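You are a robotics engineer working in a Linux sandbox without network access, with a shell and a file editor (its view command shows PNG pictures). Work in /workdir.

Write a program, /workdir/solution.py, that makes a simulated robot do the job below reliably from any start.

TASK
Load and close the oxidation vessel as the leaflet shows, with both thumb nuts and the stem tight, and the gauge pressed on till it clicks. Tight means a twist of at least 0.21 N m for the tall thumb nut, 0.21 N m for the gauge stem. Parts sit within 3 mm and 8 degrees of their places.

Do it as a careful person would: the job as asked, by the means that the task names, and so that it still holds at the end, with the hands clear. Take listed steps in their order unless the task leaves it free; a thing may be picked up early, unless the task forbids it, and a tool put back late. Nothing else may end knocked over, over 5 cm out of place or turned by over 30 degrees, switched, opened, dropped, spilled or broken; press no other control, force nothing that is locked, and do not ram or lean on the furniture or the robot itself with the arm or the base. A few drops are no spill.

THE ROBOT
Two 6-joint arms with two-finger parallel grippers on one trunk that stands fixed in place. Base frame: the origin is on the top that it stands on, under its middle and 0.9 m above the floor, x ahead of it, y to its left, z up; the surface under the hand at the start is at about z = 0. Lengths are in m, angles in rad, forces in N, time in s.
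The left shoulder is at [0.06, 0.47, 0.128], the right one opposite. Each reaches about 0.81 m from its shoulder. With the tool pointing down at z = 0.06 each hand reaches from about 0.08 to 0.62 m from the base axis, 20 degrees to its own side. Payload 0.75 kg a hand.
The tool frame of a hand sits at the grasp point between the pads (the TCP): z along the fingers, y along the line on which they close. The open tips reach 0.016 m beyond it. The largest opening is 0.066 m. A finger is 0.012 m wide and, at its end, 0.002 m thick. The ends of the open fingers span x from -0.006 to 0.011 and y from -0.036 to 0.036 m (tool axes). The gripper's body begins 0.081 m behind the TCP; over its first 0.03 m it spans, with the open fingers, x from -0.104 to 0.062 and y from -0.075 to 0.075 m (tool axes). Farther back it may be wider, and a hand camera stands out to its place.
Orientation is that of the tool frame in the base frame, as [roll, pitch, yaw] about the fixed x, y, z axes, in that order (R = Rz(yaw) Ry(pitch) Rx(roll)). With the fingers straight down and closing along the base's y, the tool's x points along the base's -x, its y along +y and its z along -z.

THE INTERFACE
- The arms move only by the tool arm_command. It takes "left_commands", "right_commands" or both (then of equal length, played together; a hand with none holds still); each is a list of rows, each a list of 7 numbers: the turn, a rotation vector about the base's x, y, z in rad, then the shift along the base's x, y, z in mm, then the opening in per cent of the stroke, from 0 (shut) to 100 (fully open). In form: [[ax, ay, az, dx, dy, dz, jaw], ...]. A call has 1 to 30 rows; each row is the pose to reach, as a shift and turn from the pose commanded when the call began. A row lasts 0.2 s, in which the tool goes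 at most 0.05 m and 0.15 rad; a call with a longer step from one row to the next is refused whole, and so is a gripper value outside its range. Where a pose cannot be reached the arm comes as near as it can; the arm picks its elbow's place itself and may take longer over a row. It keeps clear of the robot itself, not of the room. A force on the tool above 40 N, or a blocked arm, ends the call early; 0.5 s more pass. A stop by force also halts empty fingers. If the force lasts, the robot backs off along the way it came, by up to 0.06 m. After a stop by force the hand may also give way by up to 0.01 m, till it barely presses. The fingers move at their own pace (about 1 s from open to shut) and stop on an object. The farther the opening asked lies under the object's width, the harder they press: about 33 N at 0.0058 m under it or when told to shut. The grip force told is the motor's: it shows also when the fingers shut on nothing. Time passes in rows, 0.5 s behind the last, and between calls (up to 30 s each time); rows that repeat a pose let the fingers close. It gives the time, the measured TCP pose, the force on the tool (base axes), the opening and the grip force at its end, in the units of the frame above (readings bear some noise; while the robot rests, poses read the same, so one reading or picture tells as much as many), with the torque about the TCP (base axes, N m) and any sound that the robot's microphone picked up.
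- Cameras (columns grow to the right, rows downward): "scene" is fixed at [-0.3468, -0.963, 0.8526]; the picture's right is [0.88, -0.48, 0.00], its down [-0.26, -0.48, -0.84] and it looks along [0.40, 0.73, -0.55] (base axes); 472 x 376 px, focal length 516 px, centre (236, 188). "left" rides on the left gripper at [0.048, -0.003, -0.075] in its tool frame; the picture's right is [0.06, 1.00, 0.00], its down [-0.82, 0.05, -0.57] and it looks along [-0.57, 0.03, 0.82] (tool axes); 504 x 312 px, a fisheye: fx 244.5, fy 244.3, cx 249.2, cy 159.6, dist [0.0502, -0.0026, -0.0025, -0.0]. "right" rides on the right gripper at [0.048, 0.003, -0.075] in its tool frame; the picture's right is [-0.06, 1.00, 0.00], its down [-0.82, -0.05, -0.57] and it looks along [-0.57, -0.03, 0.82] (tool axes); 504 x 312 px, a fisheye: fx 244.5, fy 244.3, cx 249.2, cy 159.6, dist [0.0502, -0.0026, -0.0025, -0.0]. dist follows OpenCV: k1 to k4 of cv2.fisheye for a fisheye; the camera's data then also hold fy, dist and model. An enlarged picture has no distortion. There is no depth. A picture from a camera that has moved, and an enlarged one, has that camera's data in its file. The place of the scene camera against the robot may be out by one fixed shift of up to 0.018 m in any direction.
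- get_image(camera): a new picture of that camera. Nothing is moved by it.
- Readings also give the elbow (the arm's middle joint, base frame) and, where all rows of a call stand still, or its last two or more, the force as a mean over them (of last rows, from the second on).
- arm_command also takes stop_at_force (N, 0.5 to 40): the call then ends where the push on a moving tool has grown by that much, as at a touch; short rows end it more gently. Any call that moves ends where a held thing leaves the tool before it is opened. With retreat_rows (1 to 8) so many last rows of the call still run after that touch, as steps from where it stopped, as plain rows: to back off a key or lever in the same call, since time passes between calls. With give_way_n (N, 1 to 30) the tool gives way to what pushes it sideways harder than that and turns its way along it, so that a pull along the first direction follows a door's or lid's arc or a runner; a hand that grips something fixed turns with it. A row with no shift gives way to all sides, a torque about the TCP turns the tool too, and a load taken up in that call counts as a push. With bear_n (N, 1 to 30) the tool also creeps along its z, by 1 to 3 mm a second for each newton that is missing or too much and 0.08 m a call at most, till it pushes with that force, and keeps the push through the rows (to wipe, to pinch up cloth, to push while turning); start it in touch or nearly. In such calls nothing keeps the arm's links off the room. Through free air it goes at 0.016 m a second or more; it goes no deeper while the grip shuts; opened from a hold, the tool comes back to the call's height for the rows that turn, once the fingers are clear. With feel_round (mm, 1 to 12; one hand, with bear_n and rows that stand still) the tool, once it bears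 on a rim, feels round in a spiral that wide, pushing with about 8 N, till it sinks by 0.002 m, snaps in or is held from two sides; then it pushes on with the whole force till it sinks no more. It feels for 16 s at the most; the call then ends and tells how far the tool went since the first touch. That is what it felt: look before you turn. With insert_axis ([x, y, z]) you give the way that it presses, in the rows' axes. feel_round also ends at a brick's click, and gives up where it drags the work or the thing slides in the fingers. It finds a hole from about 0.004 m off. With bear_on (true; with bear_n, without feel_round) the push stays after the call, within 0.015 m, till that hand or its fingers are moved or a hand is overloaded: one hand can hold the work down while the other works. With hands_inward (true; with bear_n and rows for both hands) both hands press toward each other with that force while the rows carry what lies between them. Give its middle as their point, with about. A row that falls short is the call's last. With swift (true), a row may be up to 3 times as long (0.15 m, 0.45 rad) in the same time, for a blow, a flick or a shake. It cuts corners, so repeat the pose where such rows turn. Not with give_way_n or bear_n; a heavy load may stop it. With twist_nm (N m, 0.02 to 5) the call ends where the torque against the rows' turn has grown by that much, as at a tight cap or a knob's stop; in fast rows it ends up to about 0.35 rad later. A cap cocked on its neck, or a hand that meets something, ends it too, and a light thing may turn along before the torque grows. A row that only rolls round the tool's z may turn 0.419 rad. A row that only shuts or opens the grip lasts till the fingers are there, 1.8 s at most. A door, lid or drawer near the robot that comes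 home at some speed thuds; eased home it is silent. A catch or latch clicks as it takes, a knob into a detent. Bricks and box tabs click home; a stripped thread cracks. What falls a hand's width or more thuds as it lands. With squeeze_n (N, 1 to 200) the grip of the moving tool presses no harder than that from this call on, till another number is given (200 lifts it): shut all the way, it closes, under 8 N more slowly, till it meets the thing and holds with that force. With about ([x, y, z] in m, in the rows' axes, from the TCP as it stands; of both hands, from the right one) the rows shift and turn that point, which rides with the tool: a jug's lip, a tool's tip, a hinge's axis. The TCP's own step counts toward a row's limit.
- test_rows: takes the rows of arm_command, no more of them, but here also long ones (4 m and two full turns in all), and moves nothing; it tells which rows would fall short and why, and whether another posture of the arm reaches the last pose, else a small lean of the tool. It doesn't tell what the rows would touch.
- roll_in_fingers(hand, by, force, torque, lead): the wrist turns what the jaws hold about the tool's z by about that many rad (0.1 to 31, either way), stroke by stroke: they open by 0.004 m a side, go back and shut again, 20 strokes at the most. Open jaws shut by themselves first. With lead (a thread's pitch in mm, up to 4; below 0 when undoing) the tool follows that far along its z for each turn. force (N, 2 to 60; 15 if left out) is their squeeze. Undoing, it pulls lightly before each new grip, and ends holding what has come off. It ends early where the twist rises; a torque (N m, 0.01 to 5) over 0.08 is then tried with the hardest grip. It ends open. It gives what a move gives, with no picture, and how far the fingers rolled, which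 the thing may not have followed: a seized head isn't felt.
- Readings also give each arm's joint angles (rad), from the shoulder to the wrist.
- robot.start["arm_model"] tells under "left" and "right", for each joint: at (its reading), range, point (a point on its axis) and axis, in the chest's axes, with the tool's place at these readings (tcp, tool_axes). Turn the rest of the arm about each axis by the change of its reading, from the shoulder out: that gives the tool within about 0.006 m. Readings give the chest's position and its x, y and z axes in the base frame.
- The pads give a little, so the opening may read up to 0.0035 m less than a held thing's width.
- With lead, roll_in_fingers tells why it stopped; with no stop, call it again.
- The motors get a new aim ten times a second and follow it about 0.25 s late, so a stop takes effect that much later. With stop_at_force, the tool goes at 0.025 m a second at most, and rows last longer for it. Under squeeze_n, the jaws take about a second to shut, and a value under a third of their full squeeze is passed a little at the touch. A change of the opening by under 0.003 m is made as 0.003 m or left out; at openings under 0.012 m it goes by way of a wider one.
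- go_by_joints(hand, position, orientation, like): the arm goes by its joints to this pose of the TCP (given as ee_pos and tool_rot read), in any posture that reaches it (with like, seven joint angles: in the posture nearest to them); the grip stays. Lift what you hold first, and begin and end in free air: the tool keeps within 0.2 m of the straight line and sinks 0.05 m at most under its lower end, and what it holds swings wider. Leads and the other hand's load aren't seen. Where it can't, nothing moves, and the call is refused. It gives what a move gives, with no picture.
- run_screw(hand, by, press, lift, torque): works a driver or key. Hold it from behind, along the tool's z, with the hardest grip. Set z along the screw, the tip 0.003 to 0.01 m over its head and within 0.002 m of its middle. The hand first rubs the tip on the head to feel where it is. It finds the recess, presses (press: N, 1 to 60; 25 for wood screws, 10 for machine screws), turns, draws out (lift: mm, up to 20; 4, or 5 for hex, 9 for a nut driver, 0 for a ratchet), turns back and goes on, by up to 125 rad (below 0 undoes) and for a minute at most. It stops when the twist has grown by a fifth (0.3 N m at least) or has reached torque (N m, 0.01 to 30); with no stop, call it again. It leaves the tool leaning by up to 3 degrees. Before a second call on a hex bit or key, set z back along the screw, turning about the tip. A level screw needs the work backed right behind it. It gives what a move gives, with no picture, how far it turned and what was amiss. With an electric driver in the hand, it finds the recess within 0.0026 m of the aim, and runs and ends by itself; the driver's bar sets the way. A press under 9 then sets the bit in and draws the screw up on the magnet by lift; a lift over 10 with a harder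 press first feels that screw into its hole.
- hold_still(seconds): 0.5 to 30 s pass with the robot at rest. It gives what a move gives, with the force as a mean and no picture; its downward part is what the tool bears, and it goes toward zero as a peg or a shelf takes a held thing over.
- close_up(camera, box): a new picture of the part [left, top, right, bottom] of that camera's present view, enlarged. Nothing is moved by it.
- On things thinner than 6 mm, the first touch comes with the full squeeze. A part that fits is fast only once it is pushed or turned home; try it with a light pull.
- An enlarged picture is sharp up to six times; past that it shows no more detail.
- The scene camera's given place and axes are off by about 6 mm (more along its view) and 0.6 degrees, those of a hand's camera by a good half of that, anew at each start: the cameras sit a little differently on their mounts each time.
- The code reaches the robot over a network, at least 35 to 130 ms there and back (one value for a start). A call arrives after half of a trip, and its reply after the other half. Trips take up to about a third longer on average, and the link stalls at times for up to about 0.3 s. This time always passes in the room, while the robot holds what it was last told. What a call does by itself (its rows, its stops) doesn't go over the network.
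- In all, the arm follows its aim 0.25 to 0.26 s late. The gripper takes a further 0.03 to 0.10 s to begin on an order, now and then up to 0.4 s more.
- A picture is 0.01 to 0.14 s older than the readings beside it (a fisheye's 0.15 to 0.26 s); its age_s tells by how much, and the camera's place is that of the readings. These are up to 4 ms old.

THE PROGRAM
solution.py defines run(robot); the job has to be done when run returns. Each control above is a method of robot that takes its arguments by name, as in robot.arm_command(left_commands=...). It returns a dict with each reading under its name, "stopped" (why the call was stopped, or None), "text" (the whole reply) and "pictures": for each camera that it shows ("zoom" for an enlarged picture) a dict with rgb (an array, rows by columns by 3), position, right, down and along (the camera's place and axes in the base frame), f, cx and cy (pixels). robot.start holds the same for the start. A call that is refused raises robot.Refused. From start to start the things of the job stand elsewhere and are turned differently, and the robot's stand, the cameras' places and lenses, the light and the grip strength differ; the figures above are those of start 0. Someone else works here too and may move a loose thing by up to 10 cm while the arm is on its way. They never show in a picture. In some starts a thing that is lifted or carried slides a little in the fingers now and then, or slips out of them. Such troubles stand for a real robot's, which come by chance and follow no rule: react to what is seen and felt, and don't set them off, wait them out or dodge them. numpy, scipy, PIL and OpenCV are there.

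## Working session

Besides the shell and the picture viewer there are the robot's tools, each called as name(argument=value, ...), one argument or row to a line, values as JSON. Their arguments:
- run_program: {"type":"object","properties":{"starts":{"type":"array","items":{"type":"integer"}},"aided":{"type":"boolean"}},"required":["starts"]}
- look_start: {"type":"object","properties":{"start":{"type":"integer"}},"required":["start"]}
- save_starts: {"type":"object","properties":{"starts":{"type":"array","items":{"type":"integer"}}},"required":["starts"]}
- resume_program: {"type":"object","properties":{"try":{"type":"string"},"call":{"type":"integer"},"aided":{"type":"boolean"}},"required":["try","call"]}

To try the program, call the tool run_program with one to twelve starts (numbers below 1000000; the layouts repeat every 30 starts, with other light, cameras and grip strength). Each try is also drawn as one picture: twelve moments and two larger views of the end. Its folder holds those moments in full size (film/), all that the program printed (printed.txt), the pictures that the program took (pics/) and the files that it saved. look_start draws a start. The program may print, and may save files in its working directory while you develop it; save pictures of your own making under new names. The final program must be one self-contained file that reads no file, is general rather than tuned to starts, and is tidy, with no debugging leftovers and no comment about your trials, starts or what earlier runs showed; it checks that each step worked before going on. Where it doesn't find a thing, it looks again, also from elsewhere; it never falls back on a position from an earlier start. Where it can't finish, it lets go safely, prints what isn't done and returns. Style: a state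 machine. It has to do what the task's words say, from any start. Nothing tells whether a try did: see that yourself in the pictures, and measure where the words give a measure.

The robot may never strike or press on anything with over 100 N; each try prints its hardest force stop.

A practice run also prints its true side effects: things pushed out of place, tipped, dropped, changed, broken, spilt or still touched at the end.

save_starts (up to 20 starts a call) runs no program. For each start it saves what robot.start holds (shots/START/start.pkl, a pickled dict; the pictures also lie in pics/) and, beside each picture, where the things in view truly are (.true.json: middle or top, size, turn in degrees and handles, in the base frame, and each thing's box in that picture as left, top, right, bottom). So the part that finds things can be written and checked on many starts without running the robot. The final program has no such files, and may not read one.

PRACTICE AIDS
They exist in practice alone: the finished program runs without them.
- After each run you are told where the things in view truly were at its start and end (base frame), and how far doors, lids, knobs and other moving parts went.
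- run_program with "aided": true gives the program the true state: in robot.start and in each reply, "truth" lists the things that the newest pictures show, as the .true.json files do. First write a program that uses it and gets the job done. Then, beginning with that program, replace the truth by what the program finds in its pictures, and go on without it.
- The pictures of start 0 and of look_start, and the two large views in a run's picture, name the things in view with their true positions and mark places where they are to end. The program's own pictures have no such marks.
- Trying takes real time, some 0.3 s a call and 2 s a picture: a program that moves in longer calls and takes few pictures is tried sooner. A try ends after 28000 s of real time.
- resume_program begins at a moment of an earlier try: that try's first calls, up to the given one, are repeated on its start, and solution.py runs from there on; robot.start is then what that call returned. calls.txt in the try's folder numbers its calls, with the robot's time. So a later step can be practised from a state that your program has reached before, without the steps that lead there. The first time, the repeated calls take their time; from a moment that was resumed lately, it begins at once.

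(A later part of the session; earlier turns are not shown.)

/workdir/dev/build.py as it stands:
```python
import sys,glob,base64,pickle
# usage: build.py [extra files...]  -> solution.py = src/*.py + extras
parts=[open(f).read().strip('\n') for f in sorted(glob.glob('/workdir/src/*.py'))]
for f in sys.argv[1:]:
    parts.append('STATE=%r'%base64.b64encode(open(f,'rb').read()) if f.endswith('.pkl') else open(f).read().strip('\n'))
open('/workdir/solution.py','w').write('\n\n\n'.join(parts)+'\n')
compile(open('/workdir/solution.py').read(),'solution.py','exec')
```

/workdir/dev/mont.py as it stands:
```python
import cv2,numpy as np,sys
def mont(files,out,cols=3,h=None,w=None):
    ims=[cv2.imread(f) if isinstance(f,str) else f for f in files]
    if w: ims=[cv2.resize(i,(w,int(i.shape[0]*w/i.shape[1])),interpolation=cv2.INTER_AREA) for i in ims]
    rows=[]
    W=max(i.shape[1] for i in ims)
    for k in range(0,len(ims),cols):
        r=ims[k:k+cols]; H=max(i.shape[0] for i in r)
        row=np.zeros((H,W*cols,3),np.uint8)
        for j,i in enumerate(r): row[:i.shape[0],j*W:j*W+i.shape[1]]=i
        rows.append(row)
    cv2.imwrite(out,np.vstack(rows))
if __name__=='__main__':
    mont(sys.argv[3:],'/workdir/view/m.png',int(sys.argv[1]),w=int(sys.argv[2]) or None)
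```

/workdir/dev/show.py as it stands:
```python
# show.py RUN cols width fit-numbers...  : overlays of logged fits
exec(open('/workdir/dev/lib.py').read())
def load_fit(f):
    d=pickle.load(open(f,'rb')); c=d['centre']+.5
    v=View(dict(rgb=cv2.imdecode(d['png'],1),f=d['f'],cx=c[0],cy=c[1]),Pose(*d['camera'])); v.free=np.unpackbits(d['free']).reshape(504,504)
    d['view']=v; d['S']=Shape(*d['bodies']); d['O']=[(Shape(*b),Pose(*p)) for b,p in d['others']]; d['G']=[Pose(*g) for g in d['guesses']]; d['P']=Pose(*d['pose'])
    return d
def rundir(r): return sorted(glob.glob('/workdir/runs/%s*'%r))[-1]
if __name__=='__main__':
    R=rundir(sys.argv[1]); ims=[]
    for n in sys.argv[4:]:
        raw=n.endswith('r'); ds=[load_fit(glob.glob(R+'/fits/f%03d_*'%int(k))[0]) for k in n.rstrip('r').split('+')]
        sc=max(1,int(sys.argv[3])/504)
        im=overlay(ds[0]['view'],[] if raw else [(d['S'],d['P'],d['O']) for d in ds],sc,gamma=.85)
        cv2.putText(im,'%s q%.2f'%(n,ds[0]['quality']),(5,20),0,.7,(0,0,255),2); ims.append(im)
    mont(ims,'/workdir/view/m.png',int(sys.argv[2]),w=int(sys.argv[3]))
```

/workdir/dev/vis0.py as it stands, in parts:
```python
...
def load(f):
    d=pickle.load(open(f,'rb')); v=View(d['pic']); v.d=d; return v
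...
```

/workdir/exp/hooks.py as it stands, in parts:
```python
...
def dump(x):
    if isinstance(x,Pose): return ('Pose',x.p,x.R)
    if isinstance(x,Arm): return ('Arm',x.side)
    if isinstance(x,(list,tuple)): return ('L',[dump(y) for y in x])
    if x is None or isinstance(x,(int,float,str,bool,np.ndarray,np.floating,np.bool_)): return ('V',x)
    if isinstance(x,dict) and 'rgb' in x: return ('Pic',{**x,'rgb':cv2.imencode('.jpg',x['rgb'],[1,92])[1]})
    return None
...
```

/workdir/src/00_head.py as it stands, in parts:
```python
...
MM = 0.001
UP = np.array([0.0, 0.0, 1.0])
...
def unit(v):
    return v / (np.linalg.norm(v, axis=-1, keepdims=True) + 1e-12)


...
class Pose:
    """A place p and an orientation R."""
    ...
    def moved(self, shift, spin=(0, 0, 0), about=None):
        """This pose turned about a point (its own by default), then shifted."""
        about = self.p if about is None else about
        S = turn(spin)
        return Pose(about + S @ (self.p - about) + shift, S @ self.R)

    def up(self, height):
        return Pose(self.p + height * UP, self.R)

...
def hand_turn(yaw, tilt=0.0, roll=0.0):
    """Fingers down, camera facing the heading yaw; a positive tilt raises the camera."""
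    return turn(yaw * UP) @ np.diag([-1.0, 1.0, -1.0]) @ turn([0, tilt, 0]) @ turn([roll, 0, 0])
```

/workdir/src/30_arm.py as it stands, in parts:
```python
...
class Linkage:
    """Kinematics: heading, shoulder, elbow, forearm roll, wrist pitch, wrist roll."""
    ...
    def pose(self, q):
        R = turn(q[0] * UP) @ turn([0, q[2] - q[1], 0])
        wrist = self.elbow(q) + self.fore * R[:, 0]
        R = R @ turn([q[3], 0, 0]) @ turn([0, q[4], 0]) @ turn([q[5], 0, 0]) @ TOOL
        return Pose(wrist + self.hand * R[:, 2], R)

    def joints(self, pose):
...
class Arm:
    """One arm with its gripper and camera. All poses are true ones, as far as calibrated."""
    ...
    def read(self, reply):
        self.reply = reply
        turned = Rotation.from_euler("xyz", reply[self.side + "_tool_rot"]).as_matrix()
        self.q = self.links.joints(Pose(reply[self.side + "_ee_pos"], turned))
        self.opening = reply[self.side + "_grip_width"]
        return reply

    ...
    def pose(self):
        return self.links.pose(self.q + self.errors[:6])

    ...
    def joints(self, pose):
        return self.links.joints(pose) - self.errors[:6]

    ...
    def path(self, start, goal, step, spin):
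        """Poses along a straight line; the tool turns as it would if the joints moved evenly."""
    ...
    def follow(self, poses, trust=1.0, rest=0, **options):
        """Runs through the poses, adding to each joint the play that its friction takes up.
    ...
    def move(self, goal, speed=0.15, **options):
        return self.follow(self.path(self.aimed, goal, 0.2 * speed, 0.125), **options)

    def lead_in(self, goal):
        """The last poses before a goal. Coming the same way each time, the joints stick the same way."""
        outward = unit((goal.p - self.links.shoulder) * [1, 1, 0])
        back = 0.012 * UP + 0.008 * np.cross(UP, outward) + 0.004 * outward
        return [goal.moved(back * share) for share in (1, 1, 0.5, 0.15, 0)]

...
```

```bash
cd /workdir; for d in runs/019*; do echo $d; tail -n +13 $d/log.txt | grep -v "CHECKP" | cut -c1-170; done
```

```text
runs/019_start0
[53] PLAN ring left 0.0 [-1.46  1.46  2.2  -0.04  0.83 -1.27]
[57] f013_RING q 0.84 n 522 p [ 79.9 218.9  15.9] d [-1.1  2.9 -0.1] lean 0.1
[58]    approach [0.0096 0.4511 1.0343]
[59] f014_RING q 0.73 n 644 p [ 80.  218.6  16. ] d [ 0.1 -0.3  0.1] lean 0.2
[59] grasp miss [-0.0877  0.4057  9.6562] 0.010999999999999996
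[61] f015_RING q 0.71 n 688 p [ 80.2 218.6  16. ] d [ 0.1 -0.   0. ] lean 0.3
[61] grasp miss [-0.5879  0.7787  1.0939]
[63] closed 0.0563 0.9 [-0.9157  0.6565 -0.526 ]
[65] f016_RING q 0.15 n 633 p [ 78.2 216.9  52. ] d [-2.2 -1.  -6.5] lean 2.8
[65] held 0.056 [ 2.5803  0.     10.9751] [ 0.0853  0.2298 -0.2769]
runs/019_start4
[53] PLAN liner left 0.0 [-0.7   0.85  1.09  0.05  1.32 -1.82]
[57] f013_LINER q 0.39 n 747 p [442.6 159.5  -0.2] d [-0.2  1.2 -0.2] lean 0.5
[58]    approach [0.5976 0.0685 1.1121]
[59] f014_LINER q 0.37 n 911 p [442.9 159.7  -0.8] d [ 0.3  0.2 -0.6] lean 0.5
[59] grasp miss [-0.7648 -0.5542 18.9789] 0.01950000000000001
[61] f015_LINER q 0.38 n 941 p [443.  159.5  -0.8] d [-0.  -0.2 -0. ] lean 0.3
[61] grasp miss [-0.3445 -2.8961  0.6706]
[62] closed 0.0455 10.0 [-0.1381 -3.8603 -1.2457]
[64] f016_LINER q 0.41 n 822 p [437.9 162.1  37.9] d [-0.3  0.3  0.2] lean 1.0
[64] held 0.0455 [3.1653 0.3381 8.0613] [-0.012  -0.1339 -0.3155]
[67] f017_LINER q 0.39 n 751 p [293.9  25.5  97.5] d [-0.3  0.3 -0. ] lean 5.9
[67] f018_VESSEL q 0.50 n 884 p [291.2  19.9  -0.1] d [ 0.7 -1.  -0.1] lean 0.6
[67] miss [-1.8579 -5.6138 -5.5289] 5.877763099812893
[68]    approach [ 2.803   0.2249 -0.5952]
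[69]    approach [-0.6499 -1.3864 -0.1959]
[70]    approach [-0.7797  0.8505 -0.1716]
[71]    approach [ 0.796  -0.4947 -0.674 ]
[72] f019_LINER q 0.40 n 720 p [291.5  20.5  92.8] d [0.2 0.  0.1] lean 0.2
[72] f020_VESSEL q 0.49 n 848 p [291.1  20.    0.1] d [-0.   0.1  0.2] lean 0.6
[72] miss [ 0.5724 -0.618  -0.7049] 0.18904721892975285
[73]    approach [-0.0407  0.6986 -0.6604]
[74]    approach [0.4357 0.3889 0.1011]
[75] f021_LINER q 0.37 n 720 p [291.4  19.6  92.1] d [-0.1  0.1 -0. ] lean 0.2
[75] f022_VESSEL q 0.49 n 843 p [291.   20.4   0.1] d [-0.1  0.2 -0. ] lean 0.6
[75] miss [0.5722 0.4081 0.0252] 0.23588869768937412
[76] lowered [-0.4126  0.7044  0.4191] [1.7, -6.5, 1.4]
[77] f023_LINER q 0.37 n 717 p [290.9  20.3  79.5] d [-0. -0. -0.] lean 0.3
[77] f024_VESSEL q 0.50 n 886 p [290.9  20.2   0.3] d [-0.1 -0.2  0.2] lean 0.7
[77]   seen [-0.1803  0.086  59.2565]
[78] lowered [ 0.0404  0.8634 -0.9053] [2.1, -1.7, 5.0]
[79] f025_LINER q 0.38 n 544 p [292.5  20.   19.8] d [0.7 0.  0.4] lean 0.8
[79] f026_VESSEL q 0.47 n 858 p [292.1  20.4   0.7] d [0.8 0.2 0.4] lean 0.3
[79]   seen [ 0.3175 -0.3478 -0.8386]
[83] f027_VESSEL q 0.46 n 967 p [292.1  20.2   0.7] d [-0.1 -0.2 -0. ] lean 0.2
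[83] f028_LINER q 0.35 n 739 p [292.8  19.7  19.9] d [ 0.6 -0.3 -0.7] lean 0.1
[83] inspect liner 0.35343204323557886 [-0.4135 -0.6928 -0.7217] 0.056249650497744184 z 0.019278281131484318
[83] TRUTH [{'name': 'glass liner', 'centre': [0.29, 0.02, 0.062], 'size': [0.046, 0.046, 0.084], 'yaw': -73.0, 'tilt': 0, 'foot_top_z': [0.02, 0.104]}]
[83] PLAN coil left 0.0 [-0.38  0.74  0.91  0.05  1.39 -2.3 ]
[87] f029_COIL q 0.73 n 414 p [549.  286.9  -0.6] d [-1.1  1.9 -0.6] lean 0.1
[88]    approach [ 1.609  -1.4418 -3.5472]
[89]    approach [ 0.6714 -0.1734 -2.5711]
[90] f030_COIL q 0.68 n 545 p [549.1 286.5   0.1] d [ 0.2 -0.4  0.6] lean 0.1
[90] grasp miss [ 0.2655 -0.6886 14.2559] 0.01249999999999999
[92] f031_COIL q 0.65 n 562 p [548.9 286.8   0.2] d [-0.2  0.2  0.2] lean 0.1
[92] grasp miss [ 1.4882 -2.0716 -1.0315]
[93] closed 0.0374 6.6 [ 1.2641 -1.9277 -2.5256]
[95] f032_COIL q 0.71 n 523 p [545.7 286.3  37.8] d [ 0.1 -0.4  0.6] lean 0.7
[95] held 0.0374 [5.1746 0.2105 9.4263] [-0.1248 -0.376  -0.0566]
[97] f033_COIL q 0.66 n 441 p [299.   14.7 116.1] d [-0.   0.1 -0.1] lean 0.8
[97] f034_mix q 0.45 n 741 p [292.1  21.1  -0.8] d [ 0.9  0.  -0.8] lean 0.4
[97] miss [-6.9295  5.7723 -9.6215] 0.8477658778801153
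[98]    approach [-0.1564 -1.7949 -0.549 ]
[99]    approach [ 0.8185  0.2545 -1.9661]
[100] f035_COIL q 0.68 n 439 p [291.6  19.8 108.3] d [ 0.1  0.  -0. ] lean 0.2
[100] f036_mix q 0.45 n 831 p [292.2  21.1  -0.8] d [ 0.1 -0.3 -0. ] lean 0.6
[100] miss [ 0.5964  0.1259 -1.7776] 0.2496393726793345
[101] lowered [-1.3731  1.9114  0.0457] [3.3, -7.3, 1.2]
[102] f037_COIL q 0.63 n 442 p [290.4  21.6  93.5] d [-0.   0.   0.1] lean 0.2
[102] f038_mix q 0.40 n 827 p [292.2  21.1  -0.8] d [0.  0.1 0. ] lean 0.4
[102]   seen [-2.4141  1.0729 71.9916]
[103] lowered [-0.2423  0.5795  3.5535] [1.1, -2.9, 4.2]
[104] f039_COIL q 0.41 n 368 p [292.1  21.8  40. ] d [ 0.3  0.4 -0.2] lean 1.5
[104] f040_mix q 0.34 n 968 p [292.5  20.7   0.7] d [ 0.1 -0.2  1.5] lean 0.5
[104]   seen [-0.9734  1.5292 16.9918]
[108] f041_mix q 0.33 n 1661 p [291.4  20.7   1. ] d [-1.5  0.4  0.3] lean 0.8
[108] f042_COIL q 0.50 n 534 p [290.9  22.5  24. ] d [-0.6  1.5  0.8] lean 0.9
[108] inspect coil 0.5032055912671554 [2.1426 0.8575 0.8107] 0.8693077536946371 z 0.023089026993137238
[108] TRUTH [{'name': 'copper coil', 'centre': [0.289, 0.021, 0.061], 'size': [0.038, 0.038, 0.074], 'yaw': 74.0, 'tilt': 0, 'foot_top_z': [0.024, 0.098]}]
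[108] PLAN cover right 0.0 [ 0.99  0.51  0.67 -0.08  1.41 -1.78]
[112] f043_COVER q 0.77 n 522 p [390.2 -10.5  -0.1] d [ 2.3  1.5 -0.1] lean 0.5
[113]    approach [-0.8766  2.1019 -0.327 ]
[114]    approach [ 0.0659 -0.2679 -2.8769]
[115] f044_COVER q 0.70 n 658 p [390.3 -10.7  -0.2] d [ 0.1 -0.2 -0.1] lean 0.6
[115] grasp miss [ 0.045   0.7194 15.461 ] 0.01249999999999999
[117] f045_COVER q 0.74 n 681 p [389.9 -11.4  -1.4] d [-0.3 -0.7 -1.2] lean 0.6
[117] grasp miss [-1.1204 -1.6946  1.6539]
[119] closed 0.014 9.5 [-1.0854 -1.2562 -0.6944]
[121] f046_COVER q 0.61 n 562 p [391.9  -9.2  39.2] d [-0.1  0.8  1.1] lean 0.8
[121] held 0.014 [ 2.1019 -0.7414 10.6596] [-0.1246 -0.4627  0.0123]
[123] f047_COVER q 0.72 n 479 p [292.9  22.1 117.9] d [ 0.  -0.   0.1] lean 1.4
[123] f048_mix q 0.42 n 892 p [293.1  22.7   2.3] d [1.9 2.2 2.3] lean 0.4
[123] miss [ 0.1558  1.0422 -8.354 ] 1.3704258618819039
[124]    approach [ 0.4343 -1.7708  2.7546]
[125]    approach [-0.0028 -0.6193 -0.6859]
[126] f049_COVER q 0.69 n 471 p [293.3  24.1 110.3] d [-0.  -0.  -0.1] lean 0.2
[126] f050_mix q 0.44 n 821 p [292.5  23.5   1.8] d [-0.5  0.8 -0.5] lean 0.3
[126] miss [-0.5133 -0.1793 -1.1856] 0.23060896101477676
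[127] lowered [-0.4637 -0.9251 -0.0254] [2.7, 7.5, 3.1]
[128] f051_COVER q 0.69 n 426 p [292.8  23.4 102. ] d [-0.1 -0.   0. ] lean 0.7
[128] f052_mix q 0.46 n 768 p [291.6  22.4   0.7] d [-0.4 -1.5 -1.1] lean 0.5
[128]   seen [-0.0463  1.4037  1.256 ]
[132] f053_mix q 0.48 n 964 p [291.2  22.6   1.7] d [-0.1  0.1  1.1] lean 0.8
[132] f054_COVER q 0.77 n 646 p [292.7  23.1 102.1] d [-0.5  1.4  0.3] lean 0.7
[132] inspect cover 0.7718185884454731 [1.4538 0.4823 0.2805] 0.7174505248713114 z 0.10035881544375386
[132] TRUTH [{'name': 'white liner cover', 'centre': [0.29, 0.021, 0.11], 'size': [0.046, 0.046, 0.017], 'yaw': -151.0, 'tilt': 0, 'foot_top_z': [0.101, 0.118]}]
[132] PLAN spring left 0.0 [-1.35  0.86  1.35  0.05  1.08 -2.15]
[137] f055_SPRING q 0.45 n 311 p [174.1  17.3  -3.4] d [ 3.1  0.3 -3.4] lean 0.3
[138]    approach [ 1.0811  0.3693 -0.3539]
[139]    approach [-0.0738  1.1513  0.1575]
[140] f056_SPRING q 0.45 n 485 p [174.9  18.5  -5.4] d [ 0.7  1.1 -1.9] lean 0.8
[140] grasp miss [-2.1411  1.4032 19.2819] 0.0175
[141]    approach [ 0.1774 -0.2526  0.7212]
[142] f057_SPRING q 0.47 n 494 p [175.   18.6  -6.5] d [ 0.   0.1 -1.1] lean 1.0
[142] grasp miss [-0.2582 -0.1694 17.7229] 0.0175
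[144] f058_SPRING q 0.52 n 561 p [175.3  18.2  -4.9] d [ 0.3 -0.4  1.6] lean 1.0
[144] grasp miss [ 0.2972 -0.9088  0.5868]
[145] closed 0.022 4.3 [ 0.0307 -1.8597  0.6494]
[147] f059_SPRING q 0.58 n 409 p [172.5  20.1  34.4] d [-0.9 -0.4  2.6] lean 2.1
[147] held 0.022 [4.4723 0.363  9.5202] [ 0.5535 -1.9443  0.1379]
[150] f060_SPRING q 0.63 n 251 p [293.   17.  126.5] d [ 0.  -0.1 -0.3] lean 5.2
[150] f061_mix q 0.43 n 978 p [291.9  19.4   0.9] d [ 1.  -1.1  0.9] lean 0.4
[150] miss [-0.6239  4.11   -4.3039] 5.219341455654464
[151]    approach [ 1.2475 -0.3334 -1.2615]
[152]    approach [ 0.0092 -1.3969 -0.3102]
[153]    approach [-1.3748 -1.0779  0.3799]
[154]    approach [-1.1778  0.1038 -0.5325]
[155] f062_SPRING q 0.62 n 241 p [293.8  20.8 122.7] d [-0.  -0.  -0.1] lean 0.3
[155] f063_mix q 0.47 n 937 p [292.3  20.3   1.3] d [0.4 0.6 0.5] lean 0.1
[155] miss [-1.111   0.5732  0.0478] 0.30171787686777324
[156]    approach [-0.1378 -0.4658 -0.0844]
[157] f064_SPRING q 0.61 n 245 p [292.9  21.8 122.9] d [ 0.  0. -0.] lean 0.2
[157] f065_mix q 0.48 n 943 p [292.1  20.3   1.4] d [-0.1 -0.1  0. ] lean 0.1
[157] miss [-0.3086 -0.4992 -0.1989] 0.15066012621134
[158] lowered [-1.5632  0.207  -3.3431] [2.5, -5.3, 3.9]
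[159] f066_SPRING q 0.54 n 122 p [291.3  21.6 108. ] d [0.1 0.  0.6] lean 1.4
[159] f067_mix q 0.44 n 919 p [292.1  20.2   1. ] d [-0.3  0.2 -0.3] lean 0.3
[159]   seen [-0.7393 -0.2036 -2.4058]
[163] f068_mix q 0.40 n 1351 p [292.1  20.4   1.8] d [0.1 0.  0.7] lean 0.1
[163] f069_SPRING q 0.44 n 320 p [291.1  21.6 109.9] d [-1.1  0.1 -1.2] lean 1.6
[163] inspect spring 0.4385094311426988 [-0.0783  1.1709 -1.2368] 1.5817480829186399 z 0.10812199239223191
[163] TRUTH [{'name': 'hold-down spring', 'centre': [0.289, 0.022, 0.118], 'size': [0.023, 0.022, 0.016], 'yaw': 7.0, 'tilt': 0, 'foot_top_z': [0.11, 0.126]}]
[163] PLAN ring left 0.0 [-0.93  1.38  2.11  0.05  0.83 -0.94]
[166] f070_RING q 0.71 n 526 p [229.8 248.1  16.6] d [-0.2  0.1  0.6] lean 0.3
[167]    approach [ 0.5846  0.9971 -0.2939]
[168]    approach [-0.259   0.8673  0.2159]
[169] f071_RING q 0.62 n 658 p [229.3 248.6  16.1] d [-0.5  0.6 -0.5] lean 0.2
[169] grasp miss [ 0.4178  1.6463 11.2436] 0.010999999999999996
[170]    approach [ 0.4229 -0.0176 -0.3654]
[171] f072_RING q 0.62 n 666 p [229.8 248.3  16.5] d [ 0.5 -0.3  0.4] lean 0.1
[171] grasp miss [-0.7918  0.011  11.0323] 0.010999999999999996
[173] f073_RING q 0.60 n 711 p [229.9 248.1  16.5] d [ 0.1 -0.3  0.1] lean 0.2
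[173] grasp miss [-1.7859  0.1441  1.6371]
[175] closed 0.0563 0.9 [-1.3089  0.3001 -1.1547]
[177] f074_RING q 0.55 n 642 p [229.5 249.9  51.7] d [ 1.2  0.3 -7.3] lean 3.0
[177] held 0.0563 [ 0.999   0.3281 17.6574] [ 0.0364 -3.0029  0.1934]
[179] f075_RING q 0.10 n 402 p [297.7  16.5 104.6] d [ 0.3 -2.  -2.8] lean 3.1
```

```bash
cd /workdir; python3 dev/show.py 019_start4 4 400 73 74 75r 69+68 58 59 64+65 39+40; cp view/m.png view/m2.png;  python3 dev/show.py 019_start0 2 400 15r 16r
```

```text
(no output)
```

View /workdir/view/m2.png

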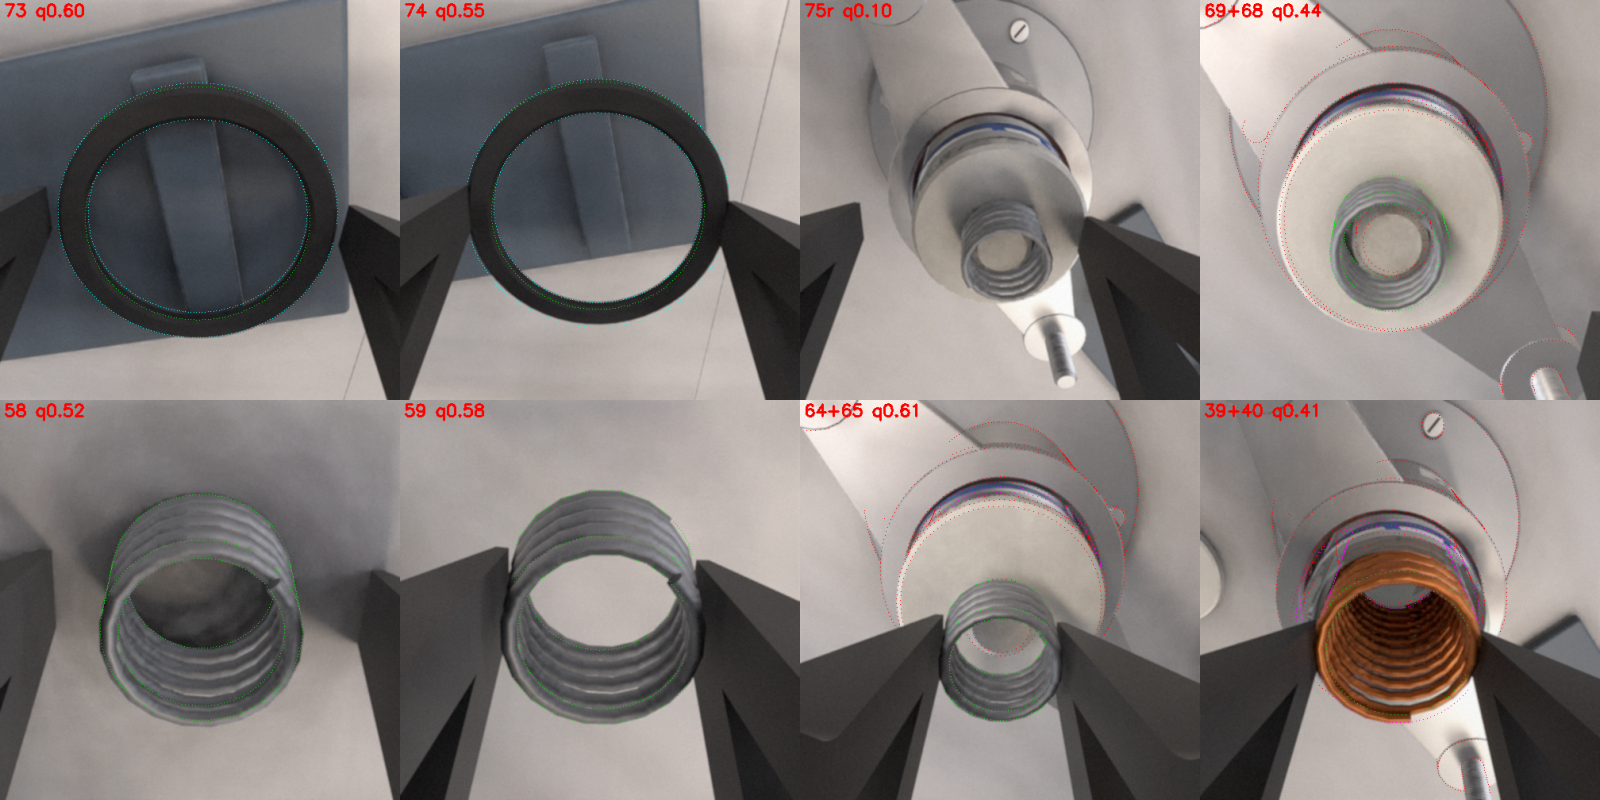

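```bash
cd /workdir
cat > exp/e9.py <<'E'
import pickle
def log(*a): pass
def run(robot):
    L=[]; C={}
    class Rb:
        start=robot.start
        def arm_command(s,**k):
            r=robot.arm_command(**k)
            for side in('left','right'):
                if side+'_commands' in k:
                    x=np.array(k[side+'_commands'][-1]); C[side]=C[side].moved(x[3:6]*MM,x[:3])
            return r
    arms=[Arm(Rb(),s) for s in('left','right')]
    for a in arms: C[a.side]=a.pose
    a=arms[int(robot.start['right_ee_pos'][0]>.34)]; b=arms[a is arms[0]]
    b.move(Pose(b.links.shoulder*[1,1,0]+[.24,0,.33],hand_turn(0,-.2)))
    def note(tag,G): L.append((tag,a.side,a.links.joints(C[a.side]),a.q,a.joints(G),a.reply['clock'],[k for k in a.reply if 'reach' in k]))
    rng=np.random.default_rng(1); global PLAY; P0=PLAY.copy()
    sh=a.links.shoulder
    for k in range(9):
        head=-a.sign*(0.2,.5,.1)[k%3]; r=(.5,.4,.45)[k%3]; z=(.15,.19,.14)[k%3]
        G=Pose([sh[0]+r*np.cos(head),sh[1]+r*np.sin(head),z],hand_turn(head+(2.2,-2.2,.3,-1.5)[k%4]))
        if abs(G.p[1])>.3 and a.sign<0: G.p[1]=-.22
        last=a.lead_in(G); a.follow(a.path(a.aimed,last[0],.04,.125)+last[1:],rest=1); note('go',G)
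        for v in ('comp','plain','gentle'):
            for rep in range(2):
                P=a.lead_in(G); back=P[0].p-G.p
                if v=='plain':
                    PLAY=0*P0; a.follow(P,1,rest=1); PLAY=P0
                elif v=='comp': a.follow(P,1,rest=1)
                else: a.follow([G.moved(back*x) for x in(.5,1,1,.95,.9,.8,.65,.5,.35,.2,.08,0)],1,rest=1)
                note(v,G)
            H=a.pose.up(-.008); a.move(H,.05,rest=1); note('D8 '+v,H)
            H=a.pose.up(-.012); a.move(H,.05,rest=1); note('D12 '+v,H)
            if v!='gentle':
                P=a.lead_in(G); a.follow(P,1,rest=1); note('re',G)
    pickle.dump((L,robot.start['arm_model']),open('log.pkl','wb'))
E
python3 dev/build.py exp/e9.py; python3 -c "
import pickle
for s in (0,4,1,2,3,5): print(s,pickle.load(open(f'/workdir/shots/{s}/start.pkl','rb'))['right_ee_pos'])"
```

```text
0 [0.3457, -0.0667, 0.2563]
4 [0.2852, -0.0343, 0.2566]
1 [0.3112, -0.1673, 0.2949]
2 [0.3128, -0.1636, 0.2581]
3 [0.3039, -0.1803, 0.2583]
5 [0.2771, -0.0759, 0.279]
```

run_program(
  starts=[4,0],
  aided=true,
)

```text
start 4: the program ran to its end; ended at 277 s after 140 calls; force stops 0; side effects: none; picture: runs/020_start4/film.png
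truly, at the start (base frame, m): glass liner middle [0.443, 0.158, 0.042], turned 153.0 degrees; copper coil middle [0.55, 0.285, 0.037], turned 124.0 degrees; white liner cover middle [0.388, -0.012, 0.009], turned 159.0 degrees; hold-down spring middle [0.171, 0.017, 0.008], turned -180.0 degrees; black seal ring middle [0.23, 0.248, 0.018], turned -77.0 degrees; steel vessel head middle [0.322, -0.268, 0.025], turned -73.0 degrees; steel washer middle [0.246, 0.18, 0.017], turned -77.0 degrees; steel washer middle [0.257, 0.132, 0.017], turned -77.0 degrees; copper gasket middle [0.137, -0.175, 0.017], turned -67.0 degrees; tall thumb nut middle [0.097, 0.147, 0.012], turned -173.0 degrees; tall thumb nut middle [0.221, -0.314, 0.014], turned -167.0 degrees; gauge stem middle [0.396, -0.092, 0.012], turned 53.0 degrees; pressure gauge middle [0.328, -0.105, 0.02], turned -115.0 degrees; rib board middle [0.244, 0.19, 0.008], turned -77.0 degrees; peg board middle [0.132, -0.164, 0.011], turned -67.0 degrees; leaflet middle [0.586, -0.168, 0.133], turned -79.0 degrees
truly, at the end (base frame, m): glass liner middle [0.443, 0.158, 0.042], turned 153.0 degrees; copper coil middle [0.55, 0.285, 0.037], turned 124.0 degrees; white liner cover middle [0.388, -0.012, 0.009], turned 159.0 degrees; hold-down spring middle [0.171, 0.017, 0.008], turned -180.0 degrees; black seal ring middle [0.23, 0.248, 0.018], turned -77.0 degrees; steel vessel head middle [0.322, -0.268, 0.025], turned -73.0 degrees; steel washer middle [0.246, 0.18, 0.017], turned -77.0 degrees; steel washer middle [0.257, 0.132, 0.017], turned -77.0 degrees; copper gasket middle [0.137, -0.175, 0.017], turned -67.0 degrees; tall thumb nut middle [0.097, 0.147, 0.012], turned -173.0 degrees; tall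 thumb nut middle [0.221, -0.314, 0.014], turned -167.0 degrees; gauge stem middle [0.396, -0.092, 0.012], turned 53.0 degrees; pressure gauge middle [0.328, -0.105, 0.02], turned -115.0 degrees; steel ball pot middle [0.307, -0.602, 0.016], turned -78.0 degrees; rib board middle [0.244, 0.19, 0.008], turned -77.0 degrees; black ball cup middle [0.2, -0.6, 0.006], turned -90.0 degrees

start 0: the program ran to its end; ended at 279 s after 140 calls; force stops 0; side effects: none; picture: runs/020_start0/film.png
truly, at the start (base frame, m): glass liner middle [0.368, -0.113, 0.042], turned 10.0 degrees; copper coil middle [0.3, 0.113, 0.037], turned -103.0 degrees; white liner cover middle [0.444, 0.242, 0.009], turned -85.0 degrees; hold-down spring middle [0.162, 0.303, 0.008], turned -74.0 degrees; black seal ring middle [0.081, 0.216, 0.018], turned -89.0 degrees; steel vessel head middle [0.276, -0.347, 0.025], turned 48.0 degrees; copper gasket middle [0.108, -0.165, 0.017], turned -81.0 degrees; tall thumb nut middle [0.08, -0.042, 0.016], turned 87.0 degrees; tall thumb nut middle [0.328, -0.041, 0.012], turned -37.0 degrees; gauge stem middle [0.327, -0.196, 0.012], turned -126.0 degrees; pressure gauge middle [0.215, -0.136, 0.02], turned 123.0 degrees; leaflet middle [0.55, -0.171, 0.133], turned -99.0 degrees; rib board middle [0.082, 0.156, 0.008], turned -89.0 degrees; peg board middle [0.106, -0.153, 0.011], turned -81.0 degrees
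truly, at the end (base frame, m): glass liner middle [0.368, -0.113, 0.042], turned 10.0 degrees; copper coil middle [0.3, 0.113, 0.037], turned -103.0 degrees; white liner cover middle [0.444, 0.242, 0.009], turned -85.0 degrees; hold-down spring middle [0.162, 0.303, 0.008], turned -74.0 degrees; black seal ring middle [0.081, 0.216, 0.018], turned -89.0 degrees; steel vessel head middle [0.276, -0.347, 0.025], turned 48.0 degrees; copper gasket middle [0.108, -0.165, 0.017], turned -81.0 degrees; tall thumb nut middle [0.08, -0.042, 0.016], turned 87.0 degrees; tall thumb nut middle [0.328, -0.041, 0.012], turned -37.0 degrees; gauge stem middle [0.327, -0.196, 0.012], turned -126.0 degrees; pressure gauge middle [0.215, -0.136, 0.02], turned 123.0 degrees; leaflet middle [0.615, -0.182, 0.133], turned -92.0 degrees; peg board middle [0.106, -0.153, 0.011], turned -81.0 degrees
```

```bash
cd /workdir; cat > /tmp/a.py <<'E'
exec(open('/workdir/dev/lib.py').read())
np.set_printoptions(precision=1)
R={}
for st in (4,0):
    L,M=pickle.load(open(f'/workdir/runs/020_start{st}/log.pkl','rb'))
    K=Linkage(M[L[0][1]],np.array([0,0,.128]))
    for i,l in enumerate(L):
        g,m=K.pose(l[4]),K.pose(l[3]); rad=unit((g.p-K.shoulder)*[1,1,0]); d=m.p-g.p
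        e=np.r_[d@rad,d@np.cross(UP,rad),d[2]]*1000
        if l[0]=='go' or (st==4 and i<31): print(st,l[0].ljust(10),e,'q-goal',(l[3]-l[4])*1000,'q-C',(l[3]-l[2])*1000,l[6])
        R.setdefault(l[0]+('2' if L[i-1][0]==l[0] else ''),[]).append(np.r_[e,(l[3]-l[4])*1000])
for k,v in sorted(R.items()): print(k.ljust(11),np.mean(v,0),np.std(v,0))
E
python3 /tmp/a.py
```

```text
4 go         [-2.1  0.9 -7. ] q-goal [ -6.7 -14.7  -0.8  21.5  12.6  -6.1] q-C [ -0.7 -25.7  -6.8  19.5  16.1   1.9] []
4 comp       [ 0.8 -1.1 -0.5] q-goal [-1.5 -2.8 -2.9 -1.9 -0.7 -3. ] q-C [ -2.3 -27.8  -9.3  23.4  15.6  -1. ] []
4 comp       [ 1.2 -0.  -0.1] q-goal [ 0.2 -3.  -4.6 -0.7 -0.8 -3.4] q-C [ -2.1 -30.7 -13.7  20.6  14.5  -4.5] []
4 D8 comp    [ 0.1 -0.1  1.2] q-goal [-0.3  1.6 -1.3  0.4  0.7 -0.3] q-C [ -2.4 -24.6 -16.4  21.   15.8  -5.4] []
4 D12 comp   [-1.2 -0.  -1.4] q-goal [-0.1  4.3 12.   0.  -7.6 -0.1] q-C [-2.5 -8.2 -5.8 21.1  8.8 -6.3] []
4 re         [ 1.  -0.3  0.4] q-goal [  0.1  -9.2 -16.7  -1.7  13.2   2.6] q-C [ -2.4 -35.1 -21.7  19.   21.6  -2.2] []
4 plain      [-0.3 -0.4  1. ] q-goal [-1.2  2.3  0.5  0.9  0.5 -1.8] q-C [ -3.6 -32.7 -21.   19.9  21.9  -4.3] []
4 plain      [-1.   0.6 -1.2] q-goal [ 0.7  4.9 12.2  0.9 -8.6  0.1] q-C [ -2.9 -27.8  -8.9  20.9  13.4  -4.2] []
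4 D8 plain   [-0.1 -0.1  0.9] q-goal [-0.7  1.9  0.1  1.2  0.1 -0.8] q-C [ -3.6 -20.6 -10.3  22.1  14.2  -5.5] []
4 D12 plain  [-0.7 -0.2 -0.6] q-goal [ 0.2  3.3  7.6 -1.6 -5.4 -0.7] q-C [-3.4 -3.7 -4.3 20.5  9.4 -7. ] []
4 re         [-0.4  0.6  0.6] q-goal [ 1.4 -1.9 -5.1 -0.5  7.3 -0.2] q-C [ -2.1 -26.3  -9.5  20.5  16.7  -5.7] []
4 gentle     [1.3 1.5 0.5] q-goal [  3.9  -7.9 -14.8  -2.1   9.9   3.3] q-C [  1.8 -34.2 -24.3  17.9  26.6  -2.5] []
4 gentle     [-0.1  0.4 -1. ] q-goal [-0.3  2.3  7.2  2.9 -7.2  3. ] q-C [  1.5 -31.7 -16.7  18.2  19.2   0.3] []
4 D8 gentle  [-0.6 -0.8  0. ] q-goal [-1.7  2.6  4.4  0.  -1.7 -2.7] q-C [ -0.2 -23.9 -13.6  18.3  17.9  -2.9] []
4 D12 gentle [-0.  -0.8  0.7] q-goal [-1.4  3.7  3.9 -0.6 -4.3 -4.3] q-C [ -1.6  -6.4 -11.3  17.7  14.3  -7.9] []
4 go         [ 1.5 -1.   3.8] q-goal [ -6.8 -14.6 -32.2   8.7  33.1  -3.8] q-C [  6.9 -40.9 -40.5  -3.5  49.3   7.1] []
4 comp       [-0.2 -0.4 -0.4] q-goal [ 0.4  0.6  2.1 -2.6 -1.6  1.2] q-C [  7.2 -40.2 -38.1  -2.8  47.6   8.4] []
4 comp       [-0.9  0.4  1.6] q-goal [ 0.1  3.1 -1.2  1.8  5.   1.5] q-C [  7.3 -37.1 -39.3  -4.1  52.6   9.9] []
4 D8 comp    [-0.8  0.4  0.1] q-goal [-1.3  3.1  3.8  4.4 -1.4 -3.8] q-C [  6.  -24.4 -35.7   0.4  51.3   6.2] []
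4 D12 comp   [ 0.2 -0.2 -0.5] q-goal [-0.5 -1.   0.3  0.  -1.3 -0.5] q-C [  5.4 -12.7 -35.    0.4  50.    5.5] []
4 re         [0.8 0.7 0.6] q-goal [ 4.5 -2.2 -4.9 -5.4  2.2  5.6] q-C [ 10.  -38.6 -42.1  -1.9  52.7  11. ] []
4 plain      [-0.4 -0.8 -1.2] q-goal [ 0.   0.2  4.3 -4.2 -3.   1. ] q-C [ 10.2 -38.3 -37.6  -6.4  49.5  12.2] []
4 plain      [-0.9 -1.2 -0.8] q-goal [-5.3  1.9  5.2  4.6 -2.2 -6.1] q-C [  4.9 -36.4 -32.4  -1.9  47.3   6.1] []
4 D8 plain   [-0.  -0.1  2.7] q-goal [ 0.5  2.8 -5.3 -1.8  5.7 -0.2] q-C [  5.4 -23.5 -38.2  -3.6  53.2   5.9] []
4 D12 plain  [ 0.8  0.1 -2.3] q-goal [-0.3 -5.   1.   1.2 -4.4 -0.5] q-C [  5.1 -16.3 -36.6  -2.4  48.8   5.5] []
4 re         [-0.6  0.9  1.1] q-goal [ 4.4  0.8 -2.6 -4.4  5.9  1.4] q-C [  9.5 -39.2 -41.1  -2.   54.9   6.5] []
4 gentle     [-0.8  0.9 -1.3] q-goal [ 1.2  4.6 10.5  2.3 -9.6  4.5] q-C [ 10.7 -34.5 -30.6  -4.5  45.4  11.1] []
4 gentle     [ 0.8 -1.5  1.8] q-goal [-3.7 -2.  -8.6 -0.2  6.4 -2.1] q-C [  7.1 -36.5 -39.3  -2.2  51.8   9.1] []
4 D8 gentle  [ 0.4 -0.3  1.4] q-goal [-2.1  1.3 -2.9  2.6  0.9 -4.4] q-C [  4.9 -25.8 -42.4   0.4  52.9   4.7] []
4 D12 gentle [ 0.7 -0.3 -2.5] q-goal [ 0.1 -4.4  2.5 -1.6 -5.7  0.3] q-C [  5.  -16.9 -39.2  -1.2  47.2   5. ] []
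4 go         [-3.2  2.1 -2.4] q-goal [ 1.9 -1.2  6.3  6.5  7.9  5.2] q-C [ 11.  -11.9   7.3  -7.1  -2.3  16.6] []
4 go         [ 1.3  0.9 -3.8] q-goal [  5.5 -20.5 -21.5  -9.2  18.1   3.3] q-C [ 13.1 -46.  -39.1 -11.4  44.2  12.2] []
4 go         [ 2.  -0.1  6.8] q-goal [  5.1 -20.9 -50.7 -10.9  53.5   6. ] q-C [ -4.4 -17.8 -12.5  24.4  17.8  -7.4] []
4 go         [-1.1  1.  -0.7] q-goal [ -2.5 -10.6 -13.6  11.   23.1  -3.7] q-C [  7.8 -44.3 -43.8  -1.4  57.9   8.1] []
4 go         [ 1.9  2.  -2.1] q-goal [ -3.7 -26.8 -37.7  19.1  32.5   0.7] q-C [ 10.7 -23.   -3.9  -5.9   2.5  12.1] []
4 go         [0.4 1.9 1.8] q-goal [ 10.7  -9.5 -18.7 -11.9  22.    5.2] q-C [ 16.2 -35.3 -31.5 -16.6  39.6  15.8] []
4 go         [-2.2  1.1 -3.1] q-goal [  3.8 -10.4  -5.1  -3.1  17.9   8.6] q-C [ -1.4 -26.  -10.7  21.3  19.3  -2.1] []
0 go         [-2.1 14.3 13.2] q-goal [  22.5 -177.1 -387.4   10.8  261.7   73.7] q-C [  28.5 -188.1 -393.4   11.3  265.2   81.7] ['right hand out of reach, approached as far as the arm can']
0 go         [ 0.8 -0.2 10.4] q-goal [-19.4 -38.9 -86.   38.1 104.1 -25.3] q-C [ 52.2  -5.5 -25.  -32.   31.8 105.4] []
0 go         [-0.3  1.  -5.2] q-goal [ -2.8 -19.6 -16.1  12.2  19.3   1.5] q-C [ 16.1 -11.8 -11.7  32.5  16.5  71.2] []
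0 go         [ 0.3  1.8 -5.2] q-goal [  8.3 -42.7 -62.1 -14.   47.4   0.2] q-C [ 37.4   3.3  31.1 -24.4 -15.7  83.8] []
0 go         [ 2.6 -0.1  7. ] q-goal [ 10.7 -42.7 -80.3 -22.4  89.9  12.4] q-C [ 39.1 -47.9 -83.1  -3.4 104.5  91.3] []
0 go         [-0.6  0.9 -5.4] q-goal [  0.5 -15.3  -8.1   3.2  12.1   0.1] q-C [ 46.9 -26.2 -36.2 -39.1  49.8 100.5] []
0 go         [ 0.5  9.  10.7] q-goal [  13.3 -152.7 -330.     9.4  218.9   82.3] q-C [  29.2  -97.9 -211.2   38.2  139.5  155.4] ['right hand out of reach, approached as far as the arm can']
0 go         [1.4 0.8 8.2] q-goal [ 17.6 -22.8 -57.6 -31.7  64.7  18. ] q-C [ 57.5  -2.  -24.4   2.9  19.1 168.5] []
0 go         [ 1.   0.2 -5.1] q-goal [  2.8 -28.4 -31.6  -5.9  29.2  -2.8] q-C [  52.   -68.6 -111.9  -11.4  119.8  164.6] []
D12 comp    [-0.5 -0.1  0.5 -0.4  2.5  2.8  0.2 -0.7 -1.3] [0.8 0.3 2.4 0.7 4.2 7.6 0.8 5.9 2. ]
D12 gentle  [-0.3 -0.3  0.5 -0.6  1.5  1.2  0.1 -0.1 -0.8] [0.7 0.3 2.1 0.7 3.5 5.8 1.1 4.7 1.3]
D12 plain   [-0.1 -0.2 -0.5 -0.2 -0.6  2.  -0.5 -0.7 -0.6] [0.9 0.4 2.  0.8 6.4 6.4 1.5 5.  1.2]
D8 comp     [-0.5 -0.2  0.5 -0.4  3.4  3.8  0.1 -1.9 -1.1] [0.6 0.3 1.5 0.8 2.5 6.3 1.5 4.5 1.7]
D8 gentle   [-0.6 -0.4 -0.4 -0.8  3.7  7.1  0.1 -4.7 -1.3] [0.6 0.3 1.5 0.9 1.8 6.  0.9 4.9 1.6]
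D8 plain    [-0.4 -0.4 -0.  -0.7  2.6  4.3 -0.4 -2.5 -1.1] [0.6 0.4 1.4 1.  3.7 6.4 1.9 5.  1.5]
comp        [ 0.3 -0.  -1.   0.7 -1.3  0.5 -1.8 -2.5  0.7] [ 1.   1.1  3.3  2.3  7.8 12.2  3.8  7.8  4. ]
comp2       [ 0.  -0.3  0.  -1.  -0.2 -0.4  0.6  0.7 -0.8] [ 1.   1.3  1.2  2.5  7.7 14.4  3.7  9.4  3.6]
gentle      [-0.3  0.  -0.1 -0.4  0.4  0.7  1.3  0.2 -0.1] [0.6 0.8 0.8 2.2 3.7 6.5 4.1 5.6 3.6]
gentle2     [ 0.2  0.   0.3  0.6 -0.1 -1.  -1.6  0.8  1.8] [0.7 0.8 0.9 2.2 3.6 7.2 3.9 6.  3.9]
go          [  0.1   2.    1.2   3.4 -37.2 -68.5   1.8  59.3   9.8] [  1.6   3.6   6.4   9.6  46.7 106.2  16.5  69.4  25.7]
plain       [-0.1 -0.2  0.5 -0.4 -0.2 -2.5 -0.3  1.7 -1.2] [0.7 0.8 1.  2.1 4.8 9.  2.7 5.6 4.2]
plain2      [-0.2  0.1  0.3 -0.4  3.4  4.4  1.1 -3.8 -1. ] [0.6 1.  1.3 2.5 2.6 6.  1.5 4.1 2.9]
re          [ 0.7  0.5 -0.8  1.6 -5.6 -7.1 -1.   4.1  2.9] [ 0.9  1.1  2.3  2.5  6.8 10.6  3.4  6.7  3.6]
```

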